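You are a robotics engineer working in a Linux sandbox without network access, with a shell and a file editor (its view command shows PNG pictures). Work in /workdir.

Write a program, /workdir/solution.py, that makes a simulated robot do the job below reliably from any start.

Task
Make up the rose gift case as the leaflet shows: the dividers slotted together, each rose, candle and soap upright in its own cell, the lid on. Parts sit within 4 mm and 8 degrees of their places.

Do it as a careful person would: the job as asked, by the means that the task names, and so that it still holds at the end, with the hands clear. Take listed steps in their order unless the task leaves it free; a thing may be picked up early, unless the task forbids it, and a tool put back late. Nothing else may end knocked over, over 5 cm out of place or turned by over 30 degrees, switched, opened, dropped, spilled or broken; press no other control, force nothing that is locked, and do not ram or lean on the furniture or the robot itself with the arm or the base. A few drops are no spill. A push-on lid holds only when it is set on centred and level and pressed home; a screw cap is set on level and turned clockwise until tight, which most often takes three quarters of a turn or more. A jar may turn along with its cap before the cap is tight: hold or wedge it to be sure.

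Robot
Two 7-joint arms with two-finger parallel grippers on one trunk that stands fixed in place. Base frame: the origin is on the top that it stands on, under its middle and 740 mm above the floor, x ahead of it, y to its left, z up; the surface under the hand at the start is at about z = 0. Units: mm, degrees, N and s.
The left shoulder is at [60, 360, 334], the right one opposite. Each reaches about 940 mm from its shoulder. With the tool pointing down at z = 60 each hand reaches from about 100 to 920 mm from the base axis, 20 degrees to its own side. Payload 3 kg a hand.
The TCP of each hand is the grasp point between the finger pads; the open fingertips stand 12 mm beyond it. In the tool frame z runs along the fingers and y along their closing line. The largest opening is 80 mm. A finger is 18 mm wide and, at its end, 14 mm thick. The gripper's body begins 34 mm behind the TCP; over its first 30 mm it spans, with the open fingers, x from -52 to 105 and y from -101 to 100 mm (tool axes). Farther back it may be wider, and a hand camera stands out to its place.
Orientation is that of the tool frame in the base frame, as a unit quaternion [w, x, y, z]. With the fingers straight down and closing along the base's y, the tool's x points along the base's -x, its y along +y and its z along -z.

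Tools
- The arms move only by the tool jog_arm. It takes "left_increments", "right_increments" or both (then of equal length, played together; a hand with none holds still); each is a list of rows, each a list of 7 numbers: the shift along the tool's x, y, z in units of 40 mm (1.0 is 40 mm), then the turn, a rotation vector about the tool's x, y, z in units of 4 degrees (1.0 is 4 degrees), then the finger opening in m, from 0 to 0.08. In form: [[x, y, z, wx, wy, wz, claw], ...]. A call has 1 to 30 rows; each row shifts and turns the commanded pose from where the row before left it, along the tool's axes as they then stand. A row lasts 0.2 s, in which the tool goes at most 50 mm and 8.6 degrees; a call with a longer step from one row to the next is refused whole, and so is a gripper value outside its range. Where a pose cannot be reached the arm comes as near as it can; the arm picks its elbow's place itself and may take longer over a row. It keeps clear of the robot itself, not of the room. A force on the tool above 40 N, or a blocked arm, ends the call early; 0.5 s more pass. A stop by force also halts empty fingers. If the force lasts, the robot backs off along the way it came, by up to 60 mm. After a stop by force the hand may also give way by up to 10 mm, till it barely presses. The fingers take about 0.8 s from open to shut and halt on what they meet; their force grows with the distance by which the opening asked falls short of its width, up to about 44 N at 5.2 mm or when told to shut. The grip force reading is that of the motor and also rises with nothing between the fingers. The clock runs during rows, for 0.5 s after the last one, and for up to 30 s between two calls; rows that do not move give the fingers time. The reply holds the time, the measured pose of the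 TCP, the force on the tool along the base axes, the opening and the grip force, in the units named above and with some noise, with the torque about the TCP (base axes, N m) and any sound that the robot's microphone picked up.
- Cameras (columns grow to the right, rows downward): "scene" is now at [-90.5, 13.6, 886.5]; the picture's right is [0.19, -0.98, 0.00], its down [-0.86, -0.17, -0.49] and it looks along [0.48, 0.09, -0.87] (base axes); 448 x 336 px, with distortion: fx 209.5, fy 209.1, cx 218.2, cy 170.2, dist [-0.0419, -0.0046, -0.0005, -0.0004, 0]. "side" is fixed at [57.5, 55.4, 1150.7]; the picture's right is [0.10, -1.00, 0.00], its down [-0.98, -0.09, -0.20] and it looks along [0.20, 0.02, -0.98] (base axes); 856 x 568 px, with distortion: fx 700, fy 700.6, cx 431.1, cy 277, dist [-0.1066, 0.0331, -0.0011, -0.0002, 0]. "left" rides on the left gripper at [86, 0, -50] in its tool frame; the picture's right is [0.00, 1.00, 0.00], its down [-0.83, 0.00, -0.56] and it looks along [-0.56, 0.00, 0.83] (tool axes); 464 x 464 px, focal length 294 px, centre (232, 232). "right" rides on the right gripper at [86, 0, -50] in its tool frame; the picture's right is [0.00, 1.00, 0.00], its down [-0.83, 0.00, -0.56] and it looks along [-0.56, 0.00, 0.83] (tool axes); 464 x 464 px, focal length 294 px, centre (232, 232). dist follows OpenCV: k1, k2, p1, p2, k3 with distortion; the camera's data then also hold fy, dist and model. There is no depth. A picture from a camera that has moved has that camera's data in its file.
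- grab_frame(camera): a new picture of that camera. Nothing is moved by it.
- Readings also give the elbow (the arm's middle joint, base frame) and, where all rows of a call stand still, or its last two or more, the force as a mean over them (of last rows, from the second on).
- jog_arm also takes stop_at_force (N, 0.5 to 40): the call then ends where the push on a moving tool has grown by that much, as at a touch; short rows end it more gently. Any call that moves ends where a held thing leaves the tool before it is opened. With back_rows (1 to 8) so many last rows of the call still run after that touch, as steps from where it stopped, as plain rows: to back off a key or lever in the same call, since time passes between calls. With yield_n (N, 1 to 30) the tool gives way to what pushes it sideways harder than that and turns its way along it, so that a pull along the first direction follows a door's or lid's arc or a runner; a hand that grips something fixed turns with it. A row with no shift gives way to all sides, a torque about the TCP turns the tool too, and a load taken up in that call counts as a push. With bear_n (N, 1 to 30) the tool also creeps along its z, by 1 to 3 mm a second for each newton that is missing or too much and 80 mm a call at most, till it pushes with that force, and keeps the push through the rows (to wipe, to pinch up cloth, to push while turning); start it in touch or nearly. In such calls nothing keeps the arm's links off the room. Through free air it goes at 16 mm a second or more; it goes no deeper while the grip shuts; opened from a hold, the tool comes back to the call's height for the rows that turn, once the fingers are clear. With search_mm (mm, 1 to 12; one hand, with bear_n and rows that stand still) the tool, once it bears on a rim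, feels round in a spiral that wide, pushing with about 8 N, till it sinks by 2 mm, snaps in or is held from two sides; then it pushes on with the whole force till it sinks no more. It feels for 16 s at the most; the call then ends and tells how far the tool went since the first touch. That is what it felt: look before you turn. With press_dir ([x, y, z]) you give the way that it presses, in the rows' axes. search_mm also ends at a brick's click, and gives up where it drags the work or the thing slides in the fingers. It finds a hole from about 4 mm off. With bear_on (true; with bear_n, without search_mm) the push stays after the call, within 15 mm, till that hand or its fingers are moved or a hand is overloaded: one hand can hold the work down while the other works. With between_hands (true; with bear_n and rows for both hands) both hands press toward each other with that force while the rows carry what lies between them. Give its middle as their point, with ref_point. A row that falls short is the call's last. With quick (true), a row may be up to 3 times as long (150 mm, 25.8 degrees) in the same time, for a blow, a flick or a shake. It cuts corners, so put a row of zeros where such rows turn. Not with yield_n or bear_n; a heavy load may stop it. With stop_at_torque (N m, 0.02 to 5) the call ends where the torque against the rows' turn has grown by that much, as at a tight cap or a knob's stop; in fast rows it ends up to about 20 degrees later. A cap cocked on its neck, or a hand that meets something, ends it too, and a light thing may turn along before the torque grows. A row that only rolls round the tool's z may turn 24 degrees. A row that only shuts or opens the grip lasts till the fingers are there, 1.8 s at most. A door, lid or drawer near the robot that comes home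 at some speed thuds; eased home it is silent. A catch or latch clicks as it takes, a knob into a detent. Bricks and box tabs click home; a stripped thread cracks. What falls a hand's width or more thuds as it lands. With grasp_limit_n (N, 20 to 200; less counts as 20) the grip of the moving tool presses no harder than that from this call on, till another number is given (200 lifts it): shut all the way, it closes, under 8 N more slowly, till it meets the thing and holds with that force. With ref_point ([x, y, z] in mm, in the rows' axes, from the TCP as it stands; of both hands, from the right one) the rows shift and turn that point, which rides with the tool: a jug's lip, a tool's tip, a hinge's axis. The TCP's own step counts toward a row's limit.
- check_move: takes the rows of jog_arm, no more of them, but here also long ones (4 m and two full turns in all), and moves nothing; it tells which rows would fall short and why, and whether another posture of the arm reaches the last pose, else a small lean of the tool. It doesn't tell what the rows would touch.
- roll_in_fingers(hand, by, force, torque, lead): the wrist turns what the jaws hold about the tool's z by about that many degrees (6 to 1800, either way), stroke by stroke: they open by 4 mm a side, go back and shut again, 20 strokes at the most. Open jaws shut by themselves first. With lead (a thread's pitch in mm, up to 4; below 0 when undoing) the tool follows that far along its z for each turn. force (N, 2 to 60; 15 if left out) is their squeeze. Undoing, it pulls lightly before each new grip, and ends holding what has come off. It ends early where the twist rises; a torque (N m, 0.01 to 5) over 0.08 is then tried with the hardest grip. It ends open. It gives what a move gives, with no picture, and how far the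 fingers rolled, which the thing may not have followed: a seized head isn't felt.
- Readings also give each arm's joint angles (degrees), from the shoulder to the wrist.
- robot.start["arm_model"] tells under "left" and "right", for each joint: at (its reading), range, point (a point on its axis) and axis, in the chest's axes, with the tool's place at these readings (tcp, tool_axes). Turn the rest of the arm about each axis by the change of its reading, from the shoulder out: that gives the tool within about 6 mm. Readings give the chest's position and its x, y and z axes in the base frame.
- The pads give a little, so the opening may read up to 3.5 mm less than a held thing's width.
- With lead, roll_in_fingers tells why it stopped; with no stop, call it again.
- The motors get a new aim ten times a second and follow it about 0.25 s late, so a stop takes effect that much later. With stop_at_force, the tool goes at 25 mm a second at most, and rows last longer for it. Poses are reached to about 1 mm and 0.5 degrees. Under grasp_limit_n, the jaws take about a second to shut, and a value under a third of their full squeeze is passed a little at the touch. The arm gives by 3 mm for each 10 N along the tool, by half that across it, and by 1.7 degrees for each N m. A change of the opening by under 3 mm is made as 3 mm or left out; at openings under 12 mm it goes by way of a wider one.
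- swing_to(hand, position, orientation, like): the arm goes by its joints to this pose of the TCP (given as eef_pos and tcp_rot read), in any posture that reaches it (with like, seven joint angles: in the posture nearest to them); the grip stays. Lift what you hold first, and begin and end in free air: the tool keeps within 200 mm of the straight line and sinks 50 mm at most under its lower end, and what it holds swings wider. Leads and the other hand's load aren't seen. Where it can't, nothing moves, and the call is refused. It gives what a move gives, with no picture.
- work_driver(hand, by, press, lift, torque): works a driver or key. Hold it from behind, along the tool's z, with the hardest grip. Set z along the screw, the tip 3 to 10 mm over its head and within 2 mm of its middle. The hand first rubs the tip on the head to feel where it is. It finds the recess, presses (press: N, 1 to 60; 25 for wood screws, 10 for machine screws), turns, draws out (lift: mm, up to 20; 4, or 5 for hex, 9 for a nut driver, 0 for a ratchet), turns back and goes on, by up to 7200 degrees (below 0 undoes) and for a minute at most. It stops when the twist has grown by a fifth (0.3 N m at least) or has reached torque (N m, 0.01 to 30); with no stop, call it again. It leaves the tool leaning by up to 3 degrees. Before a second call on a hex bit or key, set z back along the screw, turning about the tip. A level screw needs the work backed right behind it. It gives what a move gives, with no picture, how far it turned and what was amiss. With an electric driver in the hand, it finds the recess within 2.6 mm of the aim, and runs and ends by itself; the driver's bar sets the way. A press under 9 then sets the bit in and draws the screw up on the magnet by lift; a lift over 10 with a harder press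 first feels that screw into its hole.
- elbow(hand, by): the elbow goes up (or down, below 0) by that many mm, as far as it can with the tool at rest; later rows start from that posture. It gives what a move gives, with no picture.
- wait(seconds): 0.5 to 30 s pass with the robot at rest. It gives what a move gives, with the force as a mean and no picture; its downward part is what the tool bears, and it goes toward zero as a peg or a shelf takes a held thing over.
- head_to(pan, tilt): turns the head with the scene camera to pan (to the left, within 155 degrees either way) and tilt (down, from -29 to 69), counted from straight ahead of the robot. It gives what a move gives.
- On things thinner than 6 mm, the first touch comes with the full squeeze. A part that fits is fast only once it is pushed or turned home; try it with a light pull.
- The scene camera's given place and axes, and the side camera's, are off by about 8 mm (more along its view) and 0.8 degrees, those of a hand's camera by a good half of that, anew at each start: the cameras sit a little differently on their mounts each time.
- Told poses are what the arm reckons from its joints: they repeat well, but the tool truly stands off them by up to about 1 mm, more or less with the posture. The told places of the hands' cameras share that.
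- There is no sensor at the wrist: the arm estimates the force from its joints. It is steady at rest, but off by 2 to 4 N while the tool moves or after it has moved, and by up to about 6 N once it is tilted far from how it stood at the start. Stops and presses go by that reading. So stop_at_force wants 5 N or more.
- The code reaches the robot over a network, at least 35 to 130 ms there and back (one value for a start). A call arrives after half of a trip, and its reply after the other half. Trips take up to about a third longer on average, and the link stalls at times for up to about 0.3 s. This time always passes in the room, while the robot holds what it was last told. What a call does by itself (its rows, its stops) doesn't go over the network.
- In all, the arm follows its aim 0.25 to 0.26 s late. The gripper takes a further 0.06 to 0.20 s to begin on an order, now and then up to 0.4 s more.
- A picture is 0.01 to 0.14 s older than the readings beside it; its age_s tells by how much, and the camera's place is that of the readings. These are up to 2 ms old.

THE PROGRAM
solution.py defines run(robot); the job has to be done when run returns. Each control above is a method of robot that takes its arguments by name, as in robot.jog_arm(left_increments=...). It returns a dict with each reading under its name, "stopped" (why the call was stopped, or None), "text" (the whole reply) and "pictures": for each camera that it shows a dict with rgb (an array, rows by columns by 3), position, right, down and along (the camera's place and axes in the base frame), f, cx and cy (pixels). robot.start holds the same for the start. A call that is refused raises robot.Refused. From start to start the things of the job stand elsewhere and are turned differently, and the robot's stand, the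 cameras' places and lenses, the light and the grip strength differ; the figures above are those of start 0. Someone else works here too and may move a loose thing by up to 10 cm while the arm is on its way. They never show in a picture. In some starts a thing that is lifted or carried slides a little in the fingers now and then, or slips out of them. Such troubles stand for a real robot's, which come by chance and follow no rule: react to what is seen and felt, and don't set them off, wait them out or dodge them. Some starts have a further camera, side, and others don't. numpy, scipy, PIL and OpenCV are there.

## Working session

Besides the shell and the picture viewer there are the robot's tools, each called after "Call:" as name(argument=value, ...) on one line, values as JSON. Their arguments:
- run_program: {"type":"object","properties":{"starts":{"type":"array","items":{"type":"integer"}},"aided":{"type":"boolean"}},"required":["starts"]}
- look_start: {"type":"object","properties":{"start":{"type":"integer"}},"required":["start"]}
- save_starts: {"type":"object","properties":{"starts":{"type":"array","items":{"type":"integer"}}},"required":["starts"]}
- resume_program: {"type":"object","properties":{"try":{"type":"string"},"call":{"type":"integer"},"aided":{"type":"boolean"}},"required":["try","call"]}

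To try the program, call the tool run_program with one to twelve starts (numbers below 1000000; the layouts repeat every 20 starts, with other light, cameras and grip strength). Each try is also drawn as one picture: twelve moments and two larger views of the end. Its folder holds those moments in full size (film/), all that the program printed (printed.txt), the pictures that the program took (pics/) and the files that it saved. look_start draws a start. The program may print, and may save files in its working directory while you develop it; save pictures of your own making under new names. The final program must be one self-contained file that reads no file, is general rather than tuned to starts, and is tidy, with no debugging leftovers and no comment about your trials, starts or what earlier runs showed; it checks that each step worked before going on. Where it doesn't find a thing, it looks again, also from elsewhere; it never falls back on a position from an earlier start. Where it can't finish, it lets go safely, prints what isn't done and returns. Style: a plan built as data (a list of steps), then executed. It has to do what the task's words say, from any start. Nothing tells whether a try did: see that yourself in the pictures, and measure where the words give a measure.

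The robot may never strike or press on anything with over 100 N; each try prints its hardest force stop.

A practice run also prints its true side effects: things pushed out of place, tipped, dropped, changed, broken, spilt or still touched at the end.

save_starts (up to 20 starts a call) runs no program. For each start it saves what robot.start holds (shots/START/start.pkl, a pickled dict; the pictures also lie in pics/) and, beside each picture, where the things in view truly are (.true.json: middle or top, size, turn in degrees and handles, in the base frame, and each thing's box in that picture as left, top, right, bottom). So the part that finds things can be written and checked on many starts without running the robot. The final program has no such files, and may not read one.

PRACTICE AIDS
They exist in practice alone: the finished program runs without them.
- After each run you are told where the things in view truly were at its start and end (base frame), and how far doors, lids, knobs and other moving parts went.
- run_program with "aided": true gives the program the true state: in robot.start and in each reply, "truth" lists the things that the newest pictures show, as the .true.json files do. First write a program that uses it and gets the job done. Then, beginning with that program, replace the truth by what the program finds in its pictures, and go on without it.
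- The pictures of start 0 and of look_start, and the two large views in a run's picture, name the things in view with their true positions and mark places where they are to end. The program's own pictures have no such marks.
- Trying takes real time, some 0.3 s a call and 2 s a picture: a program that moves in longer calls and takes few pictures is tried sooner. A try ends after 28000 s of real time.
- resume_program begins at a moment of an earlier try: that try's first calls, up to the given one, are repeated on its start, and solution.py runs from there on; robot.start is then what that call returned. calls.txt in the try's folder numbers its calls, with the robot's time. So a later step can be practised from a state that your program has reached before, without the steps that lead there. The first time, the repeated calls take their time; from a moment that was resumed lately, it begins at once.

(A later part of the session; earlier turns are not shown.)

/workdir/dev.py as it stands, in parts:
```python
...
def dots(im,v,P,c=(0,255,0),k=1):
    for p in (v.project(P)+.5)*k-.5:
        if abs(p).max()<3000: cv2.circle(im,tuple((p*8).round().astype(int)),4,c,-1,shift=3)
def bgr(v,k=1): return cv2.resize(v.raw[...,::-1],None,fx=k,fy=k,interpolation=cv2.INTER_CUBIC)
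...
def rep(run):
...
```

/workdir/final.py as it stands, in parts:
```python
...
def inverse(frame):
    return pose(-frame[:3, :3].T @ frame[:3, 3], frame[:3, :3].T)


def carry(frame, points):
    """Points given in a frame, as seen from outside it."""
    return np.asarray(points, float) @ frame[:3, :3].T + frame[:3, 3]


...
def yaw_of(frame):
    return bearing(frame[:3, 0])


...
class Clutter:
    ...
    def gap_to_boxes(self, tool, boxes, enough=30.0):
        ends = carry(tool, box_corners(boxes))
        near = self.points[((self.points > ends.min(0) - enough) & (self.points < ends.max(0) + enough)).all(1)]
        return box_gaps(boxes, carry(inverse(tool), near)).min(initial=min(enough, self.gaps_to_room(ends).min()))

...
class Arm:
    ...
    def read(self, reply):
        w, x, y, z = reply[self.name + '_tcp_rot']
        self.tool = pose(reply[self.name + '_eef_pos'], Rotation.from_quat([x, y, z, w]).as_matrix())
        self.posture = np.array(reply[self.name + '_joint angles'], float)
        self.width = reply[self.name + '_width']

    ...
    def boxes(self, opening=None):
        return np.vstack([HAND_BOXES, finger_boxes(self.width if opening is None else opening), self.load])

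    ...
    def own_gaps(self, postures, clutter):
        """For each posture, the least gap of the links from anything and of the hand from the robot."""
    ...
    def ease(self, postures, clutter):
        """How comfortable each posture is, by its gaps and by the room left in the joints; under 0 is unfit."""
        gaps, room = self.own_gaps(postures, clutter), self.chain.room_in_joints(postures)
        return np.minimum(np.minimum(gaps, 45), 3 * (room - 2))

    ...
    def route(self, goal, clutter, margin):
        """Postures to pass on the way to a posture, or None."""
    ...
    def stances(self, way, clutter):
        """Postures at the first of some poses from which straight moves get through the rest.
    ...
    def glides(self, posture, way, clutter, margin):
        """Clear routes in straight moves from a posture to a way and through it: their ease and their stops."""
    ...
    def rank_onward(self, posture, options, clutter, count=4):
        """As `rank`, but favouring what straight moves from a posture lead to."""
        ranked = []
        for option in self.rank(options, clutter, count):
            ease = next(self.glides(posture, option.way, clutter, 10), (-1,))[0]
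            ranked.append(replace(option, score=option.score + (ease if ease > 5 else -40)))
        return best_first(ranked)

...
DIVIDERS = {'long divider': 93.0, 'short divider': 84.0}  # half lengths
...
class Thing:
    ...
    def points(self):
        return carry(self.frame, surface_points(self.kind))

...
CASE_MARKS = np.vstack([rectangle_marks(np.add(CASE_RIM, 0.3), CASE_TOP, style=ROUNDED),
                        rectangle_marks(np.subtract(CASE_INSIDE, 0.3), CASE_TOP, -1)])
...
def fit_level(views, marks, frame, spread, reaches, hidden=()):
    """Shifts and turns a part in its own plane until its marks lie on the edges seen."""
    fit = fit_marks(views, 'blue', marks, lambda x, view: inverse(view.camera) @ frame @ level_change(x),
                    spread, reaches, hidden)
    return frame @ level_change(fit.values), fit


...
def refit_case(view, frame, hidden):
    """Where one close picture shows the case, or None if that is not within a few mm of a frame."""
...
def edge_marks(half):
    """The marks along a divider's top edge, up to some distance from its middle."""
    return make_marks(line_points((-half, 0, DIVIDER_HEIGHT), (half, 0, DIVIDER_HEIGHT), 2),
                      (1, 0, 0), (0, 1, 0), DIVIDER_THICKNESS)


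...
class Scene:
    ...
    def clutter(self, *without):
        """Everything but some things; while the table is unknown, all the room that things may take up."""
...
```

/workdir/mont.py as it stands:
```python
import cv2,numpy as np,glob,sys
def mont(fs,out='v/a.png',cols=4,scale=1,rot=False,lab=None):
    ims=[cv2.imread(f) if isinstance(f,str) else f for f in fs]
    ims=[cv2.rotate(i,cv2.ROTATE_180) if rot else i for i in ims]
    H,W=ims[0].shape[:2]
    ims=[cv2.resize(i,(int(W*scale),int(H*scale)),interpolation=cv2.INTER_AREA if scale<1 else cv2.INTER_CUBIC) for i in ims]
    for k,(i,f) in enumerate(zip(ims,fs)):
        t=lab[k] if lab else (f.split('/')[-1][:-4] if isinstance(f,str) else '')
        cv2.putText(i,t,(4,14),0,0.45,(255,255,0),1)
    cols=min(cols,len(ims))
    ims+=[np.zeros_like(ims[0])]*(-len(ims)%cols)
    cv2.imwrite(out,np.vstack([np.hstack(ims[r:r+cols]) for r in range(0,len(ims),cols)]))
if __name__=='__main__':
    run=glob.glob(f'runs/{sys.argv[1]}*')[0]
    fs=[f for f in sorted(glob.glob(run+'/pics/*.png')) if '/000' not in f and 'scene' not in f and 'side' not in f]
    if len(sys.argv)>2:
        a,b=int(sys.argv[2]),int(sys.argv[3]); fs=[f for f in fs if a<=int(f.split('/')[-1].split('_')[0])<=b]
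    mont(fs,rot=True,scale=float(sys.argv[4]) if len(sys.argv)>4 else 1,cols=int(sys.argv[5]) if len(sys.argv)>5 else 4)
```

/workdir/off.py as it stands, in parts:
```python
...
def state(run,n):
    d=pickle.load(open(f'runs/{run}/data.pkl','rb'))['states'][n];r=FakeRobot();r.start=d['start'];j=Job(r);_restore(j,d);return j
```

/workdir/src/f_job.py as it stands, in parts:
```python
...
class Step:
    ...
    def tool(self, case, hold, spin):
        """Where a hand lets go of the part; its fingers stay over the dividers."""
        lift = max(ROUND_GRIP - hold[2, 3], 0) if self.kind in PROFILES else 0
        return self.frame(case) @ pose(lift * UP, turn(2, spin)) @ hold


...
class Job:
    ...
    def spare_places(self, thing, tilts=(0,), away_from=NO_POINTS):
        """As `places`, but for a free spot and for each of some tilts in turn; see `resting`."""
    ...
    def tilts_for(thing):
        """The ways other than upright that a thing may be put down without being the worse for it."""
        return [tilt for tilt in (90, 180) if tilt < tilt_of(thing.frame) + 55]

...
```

View /workdir/runs/028_start41/film.png

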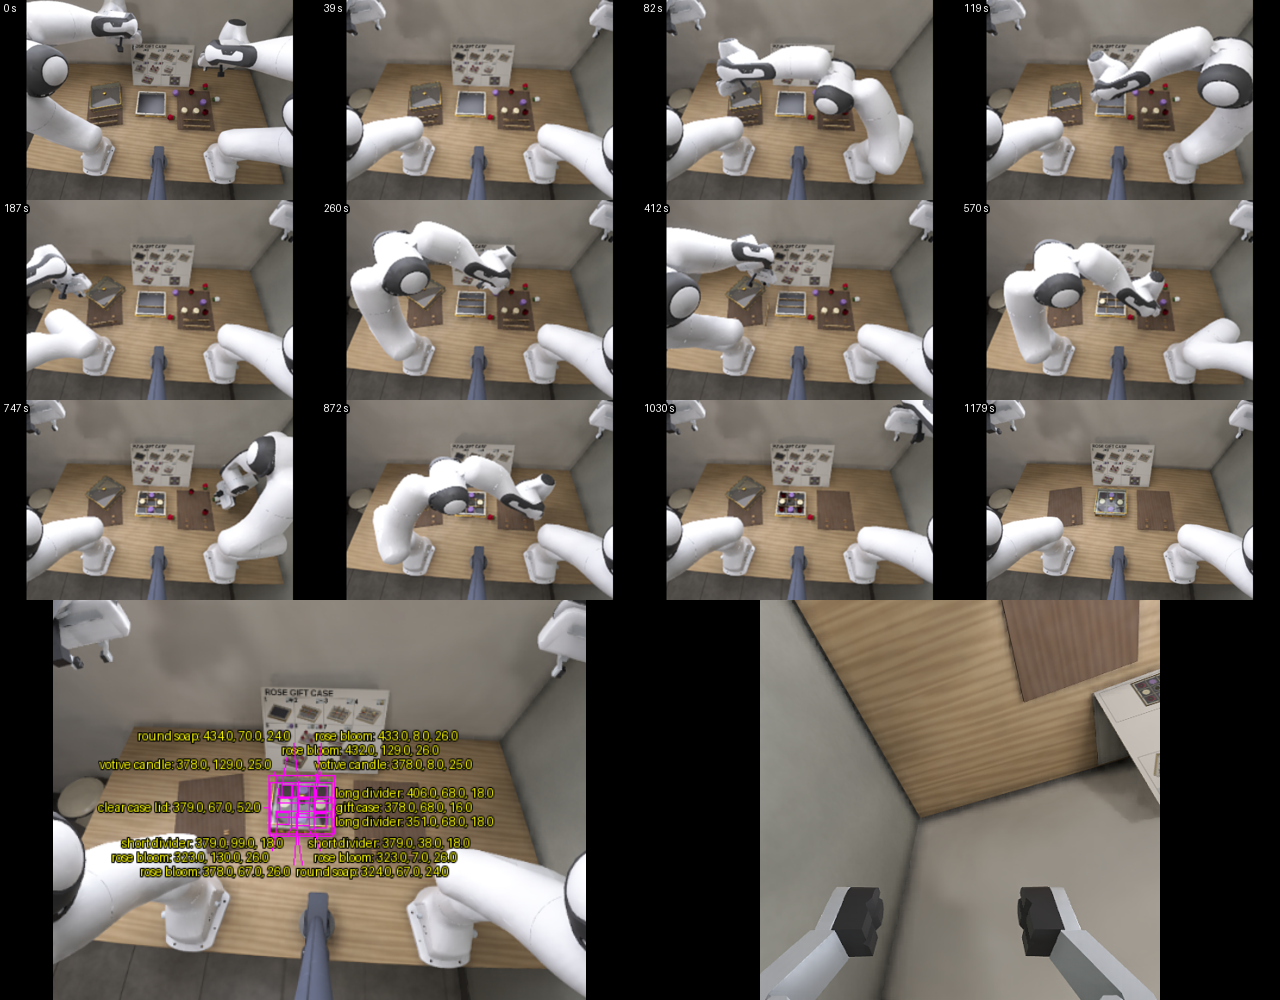

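```bash
cd /workdir && awk '/state 4 call/,/state 13 call/' runs/028_start41/log.txt | cut -c1-190 | grep -v 'state' | sed -n 1,150p
```

```text
  ## 197 swing l 264.2 [ 310.6 -288.3  226.1] [ 61  60  19  40 -14 107 -31] 0 F [1.5 0.3 0.9] w 12.5  
  pic 36 attempt/find/look_around/pair_over
  ## 200 swing l 268.3 [ 268.2 -241.7  237.9] [61 25 10 98  3 65 59] 0 F [-0.2  0.9  1.3] w 12.5  
  pic 37 attempt/find/look_around/pair_over
found [('short divider', 227.0, -232.0, 21.0, 0), ('short divider', 268.0, -232.0, 21.0, 0), ('red rose', 323.0, -294.0, 28.0, 0), ('soap', 402.0, -288.0, 28.0, 0), ('candle', 327.0, -154.0,
choose 166 [('r', 56), ('r', 54), ('r', 56), ('l', 129), ('l', 129), ('l', 122)]
hold left short divider [ 267.5 -231.5   21. ] [12. -0. 24.] 180.0 -0.0 [ 65.5  31.4   4.9 112.6  -4.3  36.1 -16.5]
  ## 203 jog_a l 275.3 [ 268.1 -241.8  237.7] [61 25 10 98  3 65 59] 2 F [-0.1  0.9  1.3] w 12.5  
  ## 204 swing l 277.9 [ 267.  -219.1   91.8] [ 65  31   6 113  -5  36 -16] 0 F [0.6 0.1 1.7] w 12.5  
  pic 38 attempt/take
divider [ 0.  -0.4  0.1] 81 81 -1.5
  ## 209 jog_a l 280.0 [ 268.2 -220.5   89.7] [ 65  32   5 112  -5  36 -16] 1 F [1.7 1.  1.8] w 12.5  
  ## 210 jog_a l 282.9 [ 268.  -221.4   31.6] [ 65  39   5 110  -6  31 -15] 12 F [ 0.8 -0.6  1. ] w 12.5  
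  ## 211 jog_a l 283.7 [ 267.9 -221.1   31.6] [ 65  39   5 111  -6  30 -16] 1 F [ 1.  -0.7  2. ] w 12.5  
  ## 212 jog_a l 284.5 [ 268.1 -220.6   33. ] [ 65  39   5 111  -6  31 -15] 1 F [ 0.4 -0.7  0.9] w 12.5  
  ## 213 jog_a l 285.4 [ 267.7 -221.3   31.3] [ 65  39   5 110  -6  31 -15] 1 F [ 0.7 -0.5  2.5] w 12.5  
  ## 214 jog_a l 286.6 [ 267.7 -221.3   31.3] [ 65  39   5 110  -6  31 -15] 2 F [ 0.4 -0.6  2.5] w 2.3  
gripped 2.3
  ## 215 jog_a l 287.5 [ 267.1 -221.2   43.2] [ 65  38   5 111  -6  32 -15] 2 F [-1.5 -0.9 -0.4] w 2.3  
  ## 216 jog_a l 288.9 [ 267.6 -220.8   93.4] [ 64  32   6 112  -6  37 -16] 4 F [ 0.6 -1.1 -2.9] w 2.3  
  ## 218 jog_a l 292.7 [388.7 100.7  87.1] [  19   10   18  152   -9   18 -134] 15 F [ 0.  -1.7 -1.1] w 2.3  
  pic 39 attempt/set_in/hover_over/measure_hold
shift 0.9
case [-2.3 -0.1 -0.4  0.   0.   0. ] 0.84
  ## 221 jog_a l 294.9 [388.   98.4  69.1] [  20   13   16  152  -13   16 -131] 2 F [ 1.9 -1.   1.3] w 2.3  
  ## 222 jog_a l 295.7 [389.6  98.1  70.9] [  20   13   16  152  -13   16 -132] 1 F [ 1.1 -1.7 -0.5] w 2.3  
  ## 223 jog_a l 296.4 [389.6  98.1  70.8] [  20   13   16  152  -13   16 -132] 1 F [ 1.1 -1.7 -0.4] w 2.3  
  ## 224 jog_a l 297.2 [388.6  97.   70.6] [  21   13   15  151  -14   16 -130] 1 F [ 0.3 -0.4  0.1] w 2.3  
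  ## 225 jog_a l 299.5 [388.7  97.1  53.5] [  22   16   13  150  -16   14 -128] 15 F [-0.9 -0.1 -0.1] w 2.3 stopped in row 8 (left hand): the force on the tool changed by as much as was aske
lowered [-0.5 -0.7 24.7]
  ## 226 jog_a l 300.4 [390.5  98.   70.9] [  19   13   17  151  -13   16 -132] 2 F [1.4 1.  1.4] w 2.3  
  ## 227 jog_a l 301.2 [390.4  97.7  70.9] [  20   13   16  151  -14   16 -131] 1 F [ 1.   0.6 -0.6] w 2.3  
  ## 228 jog_a l 303.3 [390.9  98.1  53.6] [  21   17   14  151  -17   14 -128] 15 F [0.2 0.2 0.8] w 2.3 stopped in row 8 (left hand): the force on the tool changed by as much as was asked; 
lowered [ 1.7  0.3 24.8]
  ## 229 jog_a l 304.3 [387.5  97.5  70.9] [  19   13   16  152  -14   16 -130] 2 F [-1.2  0.3  0.5] w 2.3  
  ## 230 jog_a l 305.1 [387.5  97.3  70.7] [  19   13   17  152  -13   16 -132] 1 F [-1.7  1.1 -0.3] w 2.3  
  ## 231 jog_a l 305.8 [388.3  98.5  70.7] [  19   13   16  152  -14   16 -130] 1 F [0.6 0.1 3.8] w 2.3  
  ## 232 jog_a l 306.6 [387.4  97.4  70.8] [  19   13   16  152  -14   16 -130] 1 F [2.8 1.1 2.9] w 2.3  
  ## 233 jog_a l 309.0 [387.2  98.1  52.4] [  21   17   14  151  -18   14 -128] 15 F [-0.6  0.1  1.6] w 2.3 stopped in row 9 (left hand): the force on the tool changed by as much as was aske
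lowered [-2.   0.3 23.6]
TROUBLE the short divider does not go in 
  ## 234 jog_a l 311.0 [387.1  97.6 122.2] [  15    3   23  153   -3   24 -138] 7 F [ 0.4  2.3 -2.4] w 2.3  
===== short divider at (0.5, 0)
  ## 236 jog_a l 316.9 [ 301.6 -375.3   85.1] [ 58  62  22  61 -23  60 -98] 23 F [0.7 0.9 1.6] w 2.3  
put down at [ 300.8 -374.9   23.3] 179.84
  pic 40 put down
  ## 239 jog_a l 319.7 [ 301.6 -375.7   40.7] [ 59  67  22  59 -24  58 -98] 5 F [0.6 0.6 0.8] w 2.3  
  ## 240 jog_a l 322.4 [ 302.3 -376.2   23.3] [ 60  69  21  57 -24  57 -98] 20 F [-0.1  0.   3.2] w 2.3 stopped in row 11 (left hand): the force on the tool changed by as much as was asked; 
  ## 241 jog_a l 323.7 [ 302.5 -375.2   23.3] [ 60  69  21  58 -24  56 -99] 2 F [ 1.1 -1.2  2.2] w 20.3  
  ## 242 jog_a l 325.3 [ 302.2 -375.3   83.2] [ 58  62  22  61 -23  60 -98] 5 F [ 0.4  0.6 -1.1] w 20.3  
  ## 243 swing l 329.5 [ 388.  -332.5  218.2] [48 53 20 59 10 74 44] 0 F [0.6 1.5 0.8] w 20.3  
  pic 41 attempt/find/look_around/pair_over
  ## 246 swing l 335.3 [ 334.  -354.7  191.8] [  39   63   52   60  -34   74 -116] 0 F [1.9 0.8 0.1] w 20.3  
  ## 247 swing l 337.8 [ 342.  -374.9  229.7] [  34   66   66   61  -53   74 -192] 0 F [-0.3  0.1  0.2] w 20.3  
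  pic 42 attempt/find/look_around/pair_over
found [('short divider', 291.0, -376.0, 13.0, 0), ('red rose', 477.0, -211.0, 28.0, 0), ('red rose', 320.0, -293.0, 28.0, 0), ('soap', 400.0, -287.0, 28.0, 0), ('white rose', 434.0, -384.0, 
choose 65 [('r', 59), ('r', 59), ('r', 56), ('l', 113), ('l', 110), ('l', 112)]
hold left short divider [ 290.5 -376.    13. ] [12. -0. 24.] 180.0 -0.0 [  61.7   61.7   16.9   60.5  -17.2   60.1 -100.9]
  ## 250 jog_a l 347.1 [ 341.9 -374.9  229.6] [  34   66   66   61  -53   74 -192] 2 F [-0.1  0.2  0.2] w 12.5  
  ## 251 swing l 350.1 [ 302.7 -375.8   84.6] [  61   62   18   60  -19   61 -100] 0 F [ 0.2 -0.6  0.5] w 12.5  
  pic 43 attempt/take
divider [ 0.  -1.1  0.1] 58 58 None
  ## 256 jog_a l 352.2 [ 301.6 -376.9   80. ] [  61   63   18   59  -19   61 -100] 1 F [2.4 1.6 1. ] w 12.5  
  ## 257 jog_a l 355.1 [ 302.3 -376.9   23.1] [  62   70   18   56  -20   58 -100] 12 F [0.6 0.7 1.9] w 12.5  
  ## 258 jog_a l 355.9 [ 302.3 -376.7   22.9] [  62   69   17   57  -20   56 -100] 1 F [1.6 0.3 2.2] w 12.5  
  ## 259 jog_a l 356.7 [ 302.3 -376.9   24.9] [  62   69   18   56  -20   58 -100] 1 F [ 0.8  0.2 -0.2] w 12.5  
  ## 260 jog_a l 357.4 [ 302.4 -377.5   23.6] [  62   70   18   55  -20   58 -101] 1 F [0.6 1.  1.2] w 12.5  
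  ## 261 jog_a l 358.6 [ 302.4 -377.5   23.5] [  62   70   18   55  -20   58 -101] 2 F [0.6 1.1 1.3] w 2.3  
gripped 2.3
  ## 262 jog_a l 359.5 [ 303.  -377.    35.9] [  62   68   18   57  -20   58 -100] 2 F [ 0.1  1.3 -2.2] w 2.3  
  ## 263 jog_a l 360.9 [ 303.  -377.2   85.6] [  61   62   19   59  -19   61 -100] 4 F [ 0.6 -1.4 -1.4] w 2.3  
  ## 265 jog_a l 366.8 [389.8  98.9  87.7] [  17   10   19  152  -10   19 -134] 24 F [0.7 1.2 1.8] w 2.3  
  pic 44 attempt/set_in/hover_over/measure_hold
shift None
  ## 268 jog_a l 369.2 [389.1  98.7 115.9] [  16    4   22  152   -4   24 -138] 3 F [ 1.2 -1.1 -0.7] w 2.3  
  pic 45 attempt/set_in/hover_over/measure_hold
shift 1.1
case [ 0.   0.3 -0.4  0.  -0.   0. ] 0.87
  ## 271 jog_a l 372.0 [388.2  98.8  69.8] [  21   13   15  152  -12   16 -132] 5 F [1.8 0.5 2.1] w 2.3  
  ## 272 jog_a l 372.8 [389.4  97.7  70.7] [  21   13   15  151  -12   16 -132] 1 F [0.2 0.9 0.7] w 2.3  
  ## 273 jog_a l 373.5 [388.3  98.   70.6] [  21   13   15  152  -11   16 -133] 1 F [1.6 0.9 1. ] w 2.3  
  ## 274 jog_a l 374.3 [389.4  97.8  71.5] [  21   13   15  151  -12   17 -132] 1 F [-0.2  0.   2.6] w 2.3  
  ## 275 jog_a l 376.7 [389.4  98.1  52.3] [  22   17   13  150  -14   14 -130] 15 F [ 0.8  0.1 -0.2] w 2.3 stopped in row 9 (left hand): the force on the tool changed by as much as was aske
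lowered [ 0.5  0.3 23.3]
  ## 276 jog_a l 377.7 [389.7  98.2  70.3] [  21   13   15  151  -13   16 -132] 2 F [0.8 0.  0.1] w 2.3  
  ## 277 jog_a l 378.5 [390.6  97.2  71.4] [  20   13   16  151  -12   16 -133] 1 F [ 0.7 -0.3 -0.5] w 2.3  
  ## 278 jog_a l 379.2 [390.7  98.6  71.2] [  21   13   15  151  -12   17 -132] 1 F [ 0.4 -0.1  0.2] w 2.3  
  ## 279 jog_a l 380.0 [389.7  97.1  71.4] [  20   13   16  152  -12   16 -132] 1 F [1.6 0.6 0.2] w 2.3  
  ## 280 jog_a l 382.4 [390.3  98.   51.7] [  22   17   13  150  -15   14 -129] 15 F [1.2 1.1 0.5] w 2.3 stopped in row 9 (left hand): the force on the tool changed by as much as was asked; 
lowered [ 1.4  0.2 22.7]
  ## 281 jog_a l 383.4 [387.   97.9  70.6] [  20   13   16  152  -12   16 -133] 2 F [ 1.3 -0.3 -1.6] w 2.3  
  ## 282 jog_a l 384.1 [387.7  96.6  71.6] [  20   13   16  152  -13   16 -132] 1 F [ 0.7 -0.5 -1.6] w 2.3  
  ## 283 jog_a l 384.9 [387.6  98.   70.3] [  21   13   15  152  -13   16 -130] 1 F [ 1.  -0.1 -0.5] w 2.3  
  ## 284 jog_a l 385.7 [386.7  98.5  71.5] [  20   13   17  152  -12   16 -133] 1 F [ 0.9 -0.6  1.9] w 2.3  
  ## 285 jog_a l 388.8 [387.7  97.9  42.1] [  22   18   12  150  -17   12 -129] 15 F [0.6 1.4 2.4] w 2.3 stopped in row 13 (left hand): the force on the tool changed by as much as was asked;
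lowered [-1.2  0.1 13.1]
TROUBLE the short divider does not go in 
  ## 286 jog_a l 390.8 [386.7  98.4 111.8] [  16    5   22  153   -4   23 -138] 7 F [ 0.5  0.8 -0.1] w 2.3  
===== short divider at (0.5, 0)
TROUBLE the left arm finds no way 
  ## 287 jog_a l 392.1 [386.5  98.1 130.7] [  16    2   23  153    0   26 -141] 2 F [ 1.9 -0.3 -0.8] w 2.3  
===== short divider at (0.5, 0)
TROUBLE the left arm finds no way 
===== short divider at (0.5, 0)
TROUBLE the left arm finds no way 
===== short divider at (0.5, 0)
TROUBLE the left arm finds no way 
===== short divider at (0.5, 0)
TROUBLE the left arm finds no way 
===== short divider at (0.5, 0)
TROUBLE the left arm finds no way 
===== short divider at (0.5, 0)
  ## swing_to REFUSED it found no way there; nothing moved
  ## from [  16.    2.   23.  153.   -0.   26. -141.] [386.  98. 131.] to [  -4.   14.   44.  152.  151.  -20. -112.] [279. 225.  84.]
  ## 288 swing l 397.1 [429.  136.5 114.3] [   8    8   31  152   76    4 -127] 0 F [ 0.7 -2.5 -0.7] w 2.3  
  ## swing_to REFUSED it found no way there; nothing moved
  ## from [   8.    8.   31.  152.   76.    4. -127.] [429. 136. 114.] to [  -4.   14.   44.  152.  151.  -20. -112.] [279. 225.  84.]
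  ## 289 swing l 398.9 [388.5 196.6  92.5] [   0   11   39  152  113   -8 -122] 0 F [0.7 0.4 0.5] w 2.3  
  ## 290 swing l 400.5 [278.6 224.9  83.3] [  -6   15   46  152  148  -20 -110] 0 F [3.3 0.5 1.3] w 2.3  
put down at [279.2 224.9  23.5] 179.89
  pic 46 put down
  ## 294 jog_a l 403.3 [280.  225.2  40.1] [ 15  19  29 154 134 -13 -91] 5 F [ 0.3 -1.2  2.1] w 2.3  
  ## 295 jog_a l 405.8 [280.  225.2  22.1] [ 25  21  20 154 130  -9 -86] 20 F [ 1.4 -0.9  0.9] w 2.3 stopped in row 10 (left hand): the force on the tool changed by as much as was asked; the
  ## 296 jog_a l 407.1 [279.8 225.2  22.1] [ 28  21  17 154 130  -8 -86] 2 F [0.2 0.4 1. ] w 20.3  
  ## 297 jog_a l 408.7 [279.3 225.6  82.2] [  -9   15   51  154  144  -20 -105] 5 F [ 0.  -2.  -1.9] w 20.3  
  ## 298 swing l 412.4 [398.8 213.6 208.3] [ -8 -13  24 151  27  58 -34] 0 F [ 2.  -0.7 -0.5] w 20.3  
  ## 299 swing l 413.4 [382.  253.9 220.1] [ -8 -16  22 151  15  65 -26] 0 F [ 1.2 -2.2  1.1] w 20.3  
  pic 47 attempt/find/look_around/pair_over
  ## 303 jog_a l 416.3 [382.8 145.1 207.4] [ -2   4  39 133  -9  78  18] 5 F [0.9 0.3 0.8] w 20.3  
  pic 48 attempt/find/look_around/pair_over
found [('short divider', 293.0, 225.0, 13.0, 0)]
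choose 77 [('r', 130), ('r', 127), ('r', 125), ('l', 106), ('l', 63), ('l', 49)]
hold right short divider [292.5 225.3  13. ] [-12.    0.   23.7] 168.0 180.0 [ 50.8  37.3  16.9 105.1   1.   44.1  63.6]
  ## 306 swing l 423.8 [399.4 470.  560.2] [-13 -33  -3 117  -2  96   4] 0 F [1.2 0.2 1.5] w 20.3  
  ## 307 jog_a r 424.7 [ 399.9 -469.8  559.9] [-13 -33  -3 117  -2  96   4] 2 F [1.5 2.  0.3] w 12.1  
  ## 308 swing r 427.0 [491.9  64.1 240.3] [ 32  18  12 108   0  59  48] 0 F [2.4 0.1 0.9] w 12.1  
  ## 309 swing r 428.3 [288.5 224.2  82.8] [ 51  37  17 105   1  44  64] 0 F [2.1 1.9 0.6] w 12.1  
  pic 49 attempt/take
divider [-0.  -0.2 -0. ] 53 53 -2.3
  ## 314 jog_a r 430.4 [286.6 225.9  80.4] [ 51  38  17 105   1  44  64] 1 F [1.8 1.5 2.1] w 12.1  
  ## 315 jog_a r 433.4 [277.6 225.9  24.8] [ 53  44  16 104   0  38  64] 12 F [0.5 0.3 1.6] w 12.1  
  ## 316 jog_a r 434.1 [278.8 225.   23.2] [ 53  44  15 104   0  38  64] 1 F [1.6 0.2 1.2] w 12.1  
  ## 317 jog_a r 434.9 [277.7 225.1  24. ] [ 53  44  15 104   0  38  64] 1 F [1.5 0.9 0.9] w 12.1  
  ## 318 jog_a r 436.1 [277.7 225.1  23.9] [ 53  44  15 104   0  38  64] 2 F [1.5 0.9 0.9] w 2.3  
gripped 2.3
  ## 319 jog_a r 437.1 [278.5 225.2  35.8] [ 53  42  16 105   0  39  64] 2 F [1.8 0.4 2.6] w 2.3  
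  ## 320 jog_a r 438.4 [278.3 224.8  86.1] [ 52  36  17 106   1  44  65] 4 F [1.1 1.5 0.6] w 2.3  
  ## 322 jog_a r 440.7 [366.1  98.7  90.3] [ 39  27  15 121   4  40  49] 7 F [ 0.   0.7 -0.2] w 2.3  
  pic 50 attempt/set_in/hover_over/measure_hold
shift -0.3
```

```bash
cd /workdir && cat dev.py off.py t62.py; for r in runs/028*; do echo $r; grep -E '^(lowered|shift|=====.*divider|sunk|hold.*divider)' $r/log.txt | awk '/=====/{print} /^hold/{print} /^shift/{print} /^lowered/{if(n++<100)print} /^sunk/{print; c++; if(c==4) exit}' | cut -c1-130 | grep -E 'lowered|shift' | tr '\n' ' '; echo; done
```

```text
import pickle,glob,time,sys
for f in("a_geom","b_motion","c_parts","d_vision","d2_fallen","e_scene"): exec(open(f'src/{f}.py').read())
from mont import mont
np.set_printoptions(linewidth=200,suppress=True,precision=2)
def LOG(*a): pass
class FA:
    def __init__(s): s.lens=np.zeros(6);s.cast=np.zeros(2)
def load(r):
    D=pickle.load(open(r,'rb'));A={'left':FA(),'right':FA()};V={'left':[],'right':[]}
    for d in D['data']:
        a=A[d['hand']];a.tool=d['tool'];a.width=d['width'];v=View(d['pic'],a);v.tag=d['tag'];v.raw=d['pic']['rgb'];V[d['hand']].append(v)
    T={}
    for t in D['truth']: T.setdefault(t['name'],[]).append(t)
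    return A,V,T
def tagged(V,*t): return [v for v in V if v.tag in t]
RUNS=sorted(glob.glob('runs/00[56]*/data.pkl'))
def dots(im,v,P,c=(0,255,0),k=1):
    for p in (v.project(P)+.5)*k-.5:
        if abs(p).max()<3000: cv2.circle(im,tuple((p*8).round().astype(int)),4,c,-1,shift=3)
def bgr(v,k=1): return cv2.resize(v.raw[...,::-1],None,fx=k,fy=k,interpolation=cv2.INTER_CUBIC)
def loadcal(r):
    cal=pickle.load(open('v/cal.pkl','rb'));A,V,T=load(r)
    for h in A:
        A[h].cast,A[h].lens,c=cal[r,h]
        for v in V[h]: v.refresh()
    return A,V,T,c
def crop(v,P,mm,size=300,pts=None):
    c=v.project(np.array(P,float));z=norm(v.eye-P);k=size/(mm*294/z)
    M=np.array([[k,0,size/2-k*c[0]],[0,k,size/2-k*c[1]]]);im=cv2.warpAffine(v.raw[...,::-1],M,(size,size),flags=cv2.INTER_CUBIC)
    if pts is not None:
        for p in (v.project(pts)-c)*k+size/2: cv2.circle(im,tuple((p*8).round().astype(int)),5,(0,255,0),-1,shift=3)
    return im
PAL=np.array([(90,160,210),(60,70,110),(160,255,255),(255,255,255),(200,150,130),(255,60,170),(0,0,255),(0,160,0),(0,140,255)],'u1')
def labcrop(v,P,mm,size=300,pts=None):
    raw=v.raw;v.raw=PAL[v.labels][...,::-1].copy();v.raw[v.free<.5]//=2;im=crop(v,P,mm,size,pts);v.raw=raw;return im
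def rep(run):
    D=pickle.load(open(glob.glob(f'runs/{run}/data.pkl')[0],'rb'))
    class L(list):
        def __getitem__(s,k):
            if isinstance(k,slice): return [s[i] for i in range(*k.indices(len(s)))]
            d=list.__getitem__(s,k)
            if 'v' not in d:
                a=FA();a.tool=d['tool'];a.width=d['width'];a.name=d['hand']
                last=[e for e in D['data'] if e['hand']==d['hand']][-1];a.lens=last['lens'];a.cast=last['cast']
                p=dict(d['pic']);p['rgb']=cv2.imdecode(p['rgb'],1);v=View(p,a);v.raw=p['rgb'];v.tag=d['tag'];v.truth=d['truth'] or [];v.things=[Thing(*t) for t in d['things']];v.held=d['held'];v.n=k;d['v']=v
            return d['v']
    return L(D['data'])
def solids(v,*k): return [t.points() for t in v.things if t.kind in k]
exec(open('dev.py').read());exec(open('src/f_job.py').read())
def SNAP(*a): pass
_z=open('src/z_dev.py').read();exec(_z[_z.index('_ARM ='):_z.index('def MARK')])
class FakeRobot:
    class Refused(Exception): pass
def state(run,n):
    d=pickle.load(open(f'runs/{run}/data.pkl','rb'))['states'][n];r=FakeRobot();r.start=d['start'];j=Job(r);_restore(j,d);return j
exec(open('dev.py').read())
np.set_printoptions(precision=1)
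for run in sys.argv[1:]:
  A=rep(run);L=open(f'runs/{run}/log.txt').read().split('\n')
  for k in range(len(A)-1):
    d=list.__getitem__(A,k);e=list.__getitem__(A,k+1)
    if 'measure_hold' not in d['tag'] or d['held'][0] not in DIVIDERS or 'measure_hold' in e['tag']: continue
    kind,hold=d['held'];i=[n for n,l in enumerate(L) if l.startswith(f'  pic {k} ')][0]
    sh=[l for l in L[i:i+4] if l.startswith('shift')][0].split()[1]
    low=[l for l in L[i:i+25] if l.startswith('lowered')]
    if sh!='None': hold=pose((-float(sh),0,0))@hold
    mine=d['tool']@inverse(hold);c=carry(mine,13*UP)
    t=min([t for t in d['truth'] if t['name']==kind],key=lambda t:norm(t['centre']-c))
    case=[Thing(*x) for x in e['things'] if x[0]=='case'][0].frame;tc=[x for x in d['truth'] if x['name']=='gift case']
    R=mine[:3,:3]
    ce=((np.array(tc[0]['centre'])-case[:3,3])*(1,1,0))@R if tc else np.zeros(3)
    he=(t['centre']-c)@R
    print(run,k,d['hand'][0],kind[:5],hold[:3,3],round(tilt_of(hold)),'shift',sh,'held',he,'case',ce[:2],'rel',(he-ce)[:2],'tilt',t.get('tilt'),[l[l.rfind('['):] for l in low[:3]])
runs/028_start40
shift -0.3 lowered [ 0.6 -0.1  0.1] shift 0.5 lowered [-0.  -0.3  0.6] shift -0.3 lowered [-0.3 -0.7  0.1] shift 0.1 lowered [ 0.1 -1.   0.3] 
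runs/028_start41
shift 0.3 lowered [-0.2 -0.2  0.1] shift -1.3 lowered [-0.1 -0.1 -0.6] shift 0.9 lowered [-0.5 -0.7 24.7] lowered [ 1.7  0.3 24.8] lowered [-2.   0.3 23.6] shift None shift 1.1 lowered [ 0.5  0.3 23.3] lowered [ 1.4  0.2 22.7] lowered [-1.2  0.1 13.1] shift -0.3 lowered [ 0.4 -0.4  0.6] shift 1.7 lowered [ 0.4 -0.7  0.2] 
runs/028_start42
shift 0.1 lowered [ 0.7 -0.4  0. ] shift 1.1 lowered [ 0.4 -0.6  3. ] shift 0.3 lowered [-0.1 -0.3  0.2] shift -0.3 lowered [-0.1 -0.3  1. ] 
runs/028_start43
shift 0.1 lowered [0.2 0.  0.2] shift 0.9 lowered [-0.4  0.   0.3] shift 0.5 lowered [0.9 0.1 0. ] shift 1.5 lowered [0.2 0.3 0.7] 
runs/028_start44
shift -1.1 lowered [-0.2 -0.3  0.5] shift None shift 0.3 lowered [-1.3 -0.2 -0.2] shift -0.1 lowered [-0.7  0.1  0.1] shift -0.5 lowered [0.4 0.3 9.3] 
runs/028_start45
shift 0.7 lowered [ 1.1 -0.2  1.5] shift 0.7 lowered [0.4 0.3 0.4] shift 0.1 lowered [0.5 0.6 0.9] shift 0.5 lowered [ 0.  -0.5  0. ] 
runs/028_start46
shift -0.1 lowered [ 0.5 -0.2  0. ] shift None shift None shift None lowered [0.3 0.1 0. ] shift 0.1 lowered [-0.3  0.1  0.6] shift 0.1 lowered [-0.2 -0.3 -0.1] 
runs/028_start47
shift -0.1 lowered [0.  0.1 0.2] shift -0.7 lowered [-0.3 -0.3  0.3] shift 0.5 lowered [0.6 0.7 0. ] shift None shift None shift -0.5 lowered [-0.1 -1.1  0.4] 
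runs/028_start48
shift -1.1 lowered [0.3 0.1 0.3] shift -0.7 lowered [-0.2 -0.1 -0.3] shift None shift None shift 0.7 lowered [0.1 0.7 0.6] shift -0.7 lowered [0.3 0.2 1.4] 
runs/028_start49
shift -0.1 lowered [-0.2  0.3 -0.1] shift -0.5 lowered [ 0.2 -0.5  0.3] shift -0.3 lowered [-0.4  0.7  0.9] shift 0.1 lowered [-0.2  0.4  0.7] 
runs/028_start50
shift 0.7 lowered [-0.3 -0.   0. ] shift 0.3 lowered [0.2 0.4 0.4] shift -0.5 lowered [ 0.4 -0.3 -0.2] shift -0.7 lowered [ 0.  -0.3  0.1] 
runs/028_start51
shift -0.3 lowered [ 0.4 -1.2  1. ] shift -0.7 lowered [-0.1  1.1  0.2] shift 0.3 lowered [-0.1 -0.2  0.7] shift -0.3 lowered [0.1 0.7 1. ] 
```

```bash
cd /workdir && cat > t70.py <<'E'
exec(open('off.py').read())
j=state('028_start41',7);arm=j.arm;cl=j.scene.clutter()
print(arm.posture,arm.tool[:3,3],j.held.kind,j.hold[:3,3],arm.ease(arm.posture[None],cl),arm.own_gaps(arm.posture[None],cl),arm.chain.low,arm.chain.high)
print(cl.gap_to_boxes(arm.tool,arm.boxes()))
for rep_ in range(2):
    pl=j.spare_places(j.held,(0,*j.tilts_for(j.held)))
    opts=pl(arm,j.hold);print(len(opts))
    for o in arm.rank_onward(arm.posture,opts,cl,count=6):
        print(round(o.score),o.way[0][:3,3],round(yaw_of(o.way[0])),o.posture,[round(e) for e,_ in arm.glides(arm.posture,o.way,cl,15)],[(round(s),p.round(),arm.route(p,cl,15) is not None) for s,p in arm.stances(o.way,cl)])
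E
python3 t70.py
```

```text
[  15.7    1.5   22.8  152.8   -0.5   26.  -140.6] [386.5  98.1 130.7] short divider [10.79  0.   23.5 ] [38.8] [38.8] [-164.  -99. -164.    6. -164.  -33. -209.] [164.  99. 164. 174. 164. 179. 119.]
30.0
156
153
```

```bash
cd /workdir && cat > t71.py <<'E'
exec(open('dev.py').read())
A=rep('028_start41');ims=[]
for k in (39,45,50):
    v=A[k];kind,hold=v.held;fr=v.tool@inverse(hold);case=[t for t in v.things if t.kind=='case'][0].frame
    f2,fit=fit_level([v],edge_marks(DIVIDERS[kind]-4),fr,[0.1,4,2],(8,4,3))
    print(k,'edge fit',fit.values,fit.met.sum(),fit.shown.sum(), 'case',case[:3,3],yaw_of(case))
    c=refit_case(v,case,[Thing(kind,fr).points()]);print(c[:3,3],yaw_of(c))
    im=bgr(v,2);dots(im,v,carry(fr,edge_marks(84)[::3,:3]),k=2);dots(im,v,carry(c,CASE_MARKS[::3,:3]),(255,0,255),k=2);ims.append(im)
cv2.imwrite('v/a.png',np.hstack(ims[:2]))
E
python3 t71.py
```

```text
39 edge fit [ 0.   -1.41  0.07] 19 19 case [378.5   69.53   0.  ] 90.51072203645595
[378.62  67.24  -0.48] 90.53806076065904
45 edge fit [ 0.   -1.28  0.08] 18 19 case [378.65  67.23   0.  ] 90.55209401552186
[378.36  67.24  -0.39] 90.57747842564778
50 edge fit [ 0.    0.44 -0.06] 17 22 case [378.38  67.24   0.  ] 90.57833155903884
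[377.39  68.58  -0.35] 90.34742592480211
```

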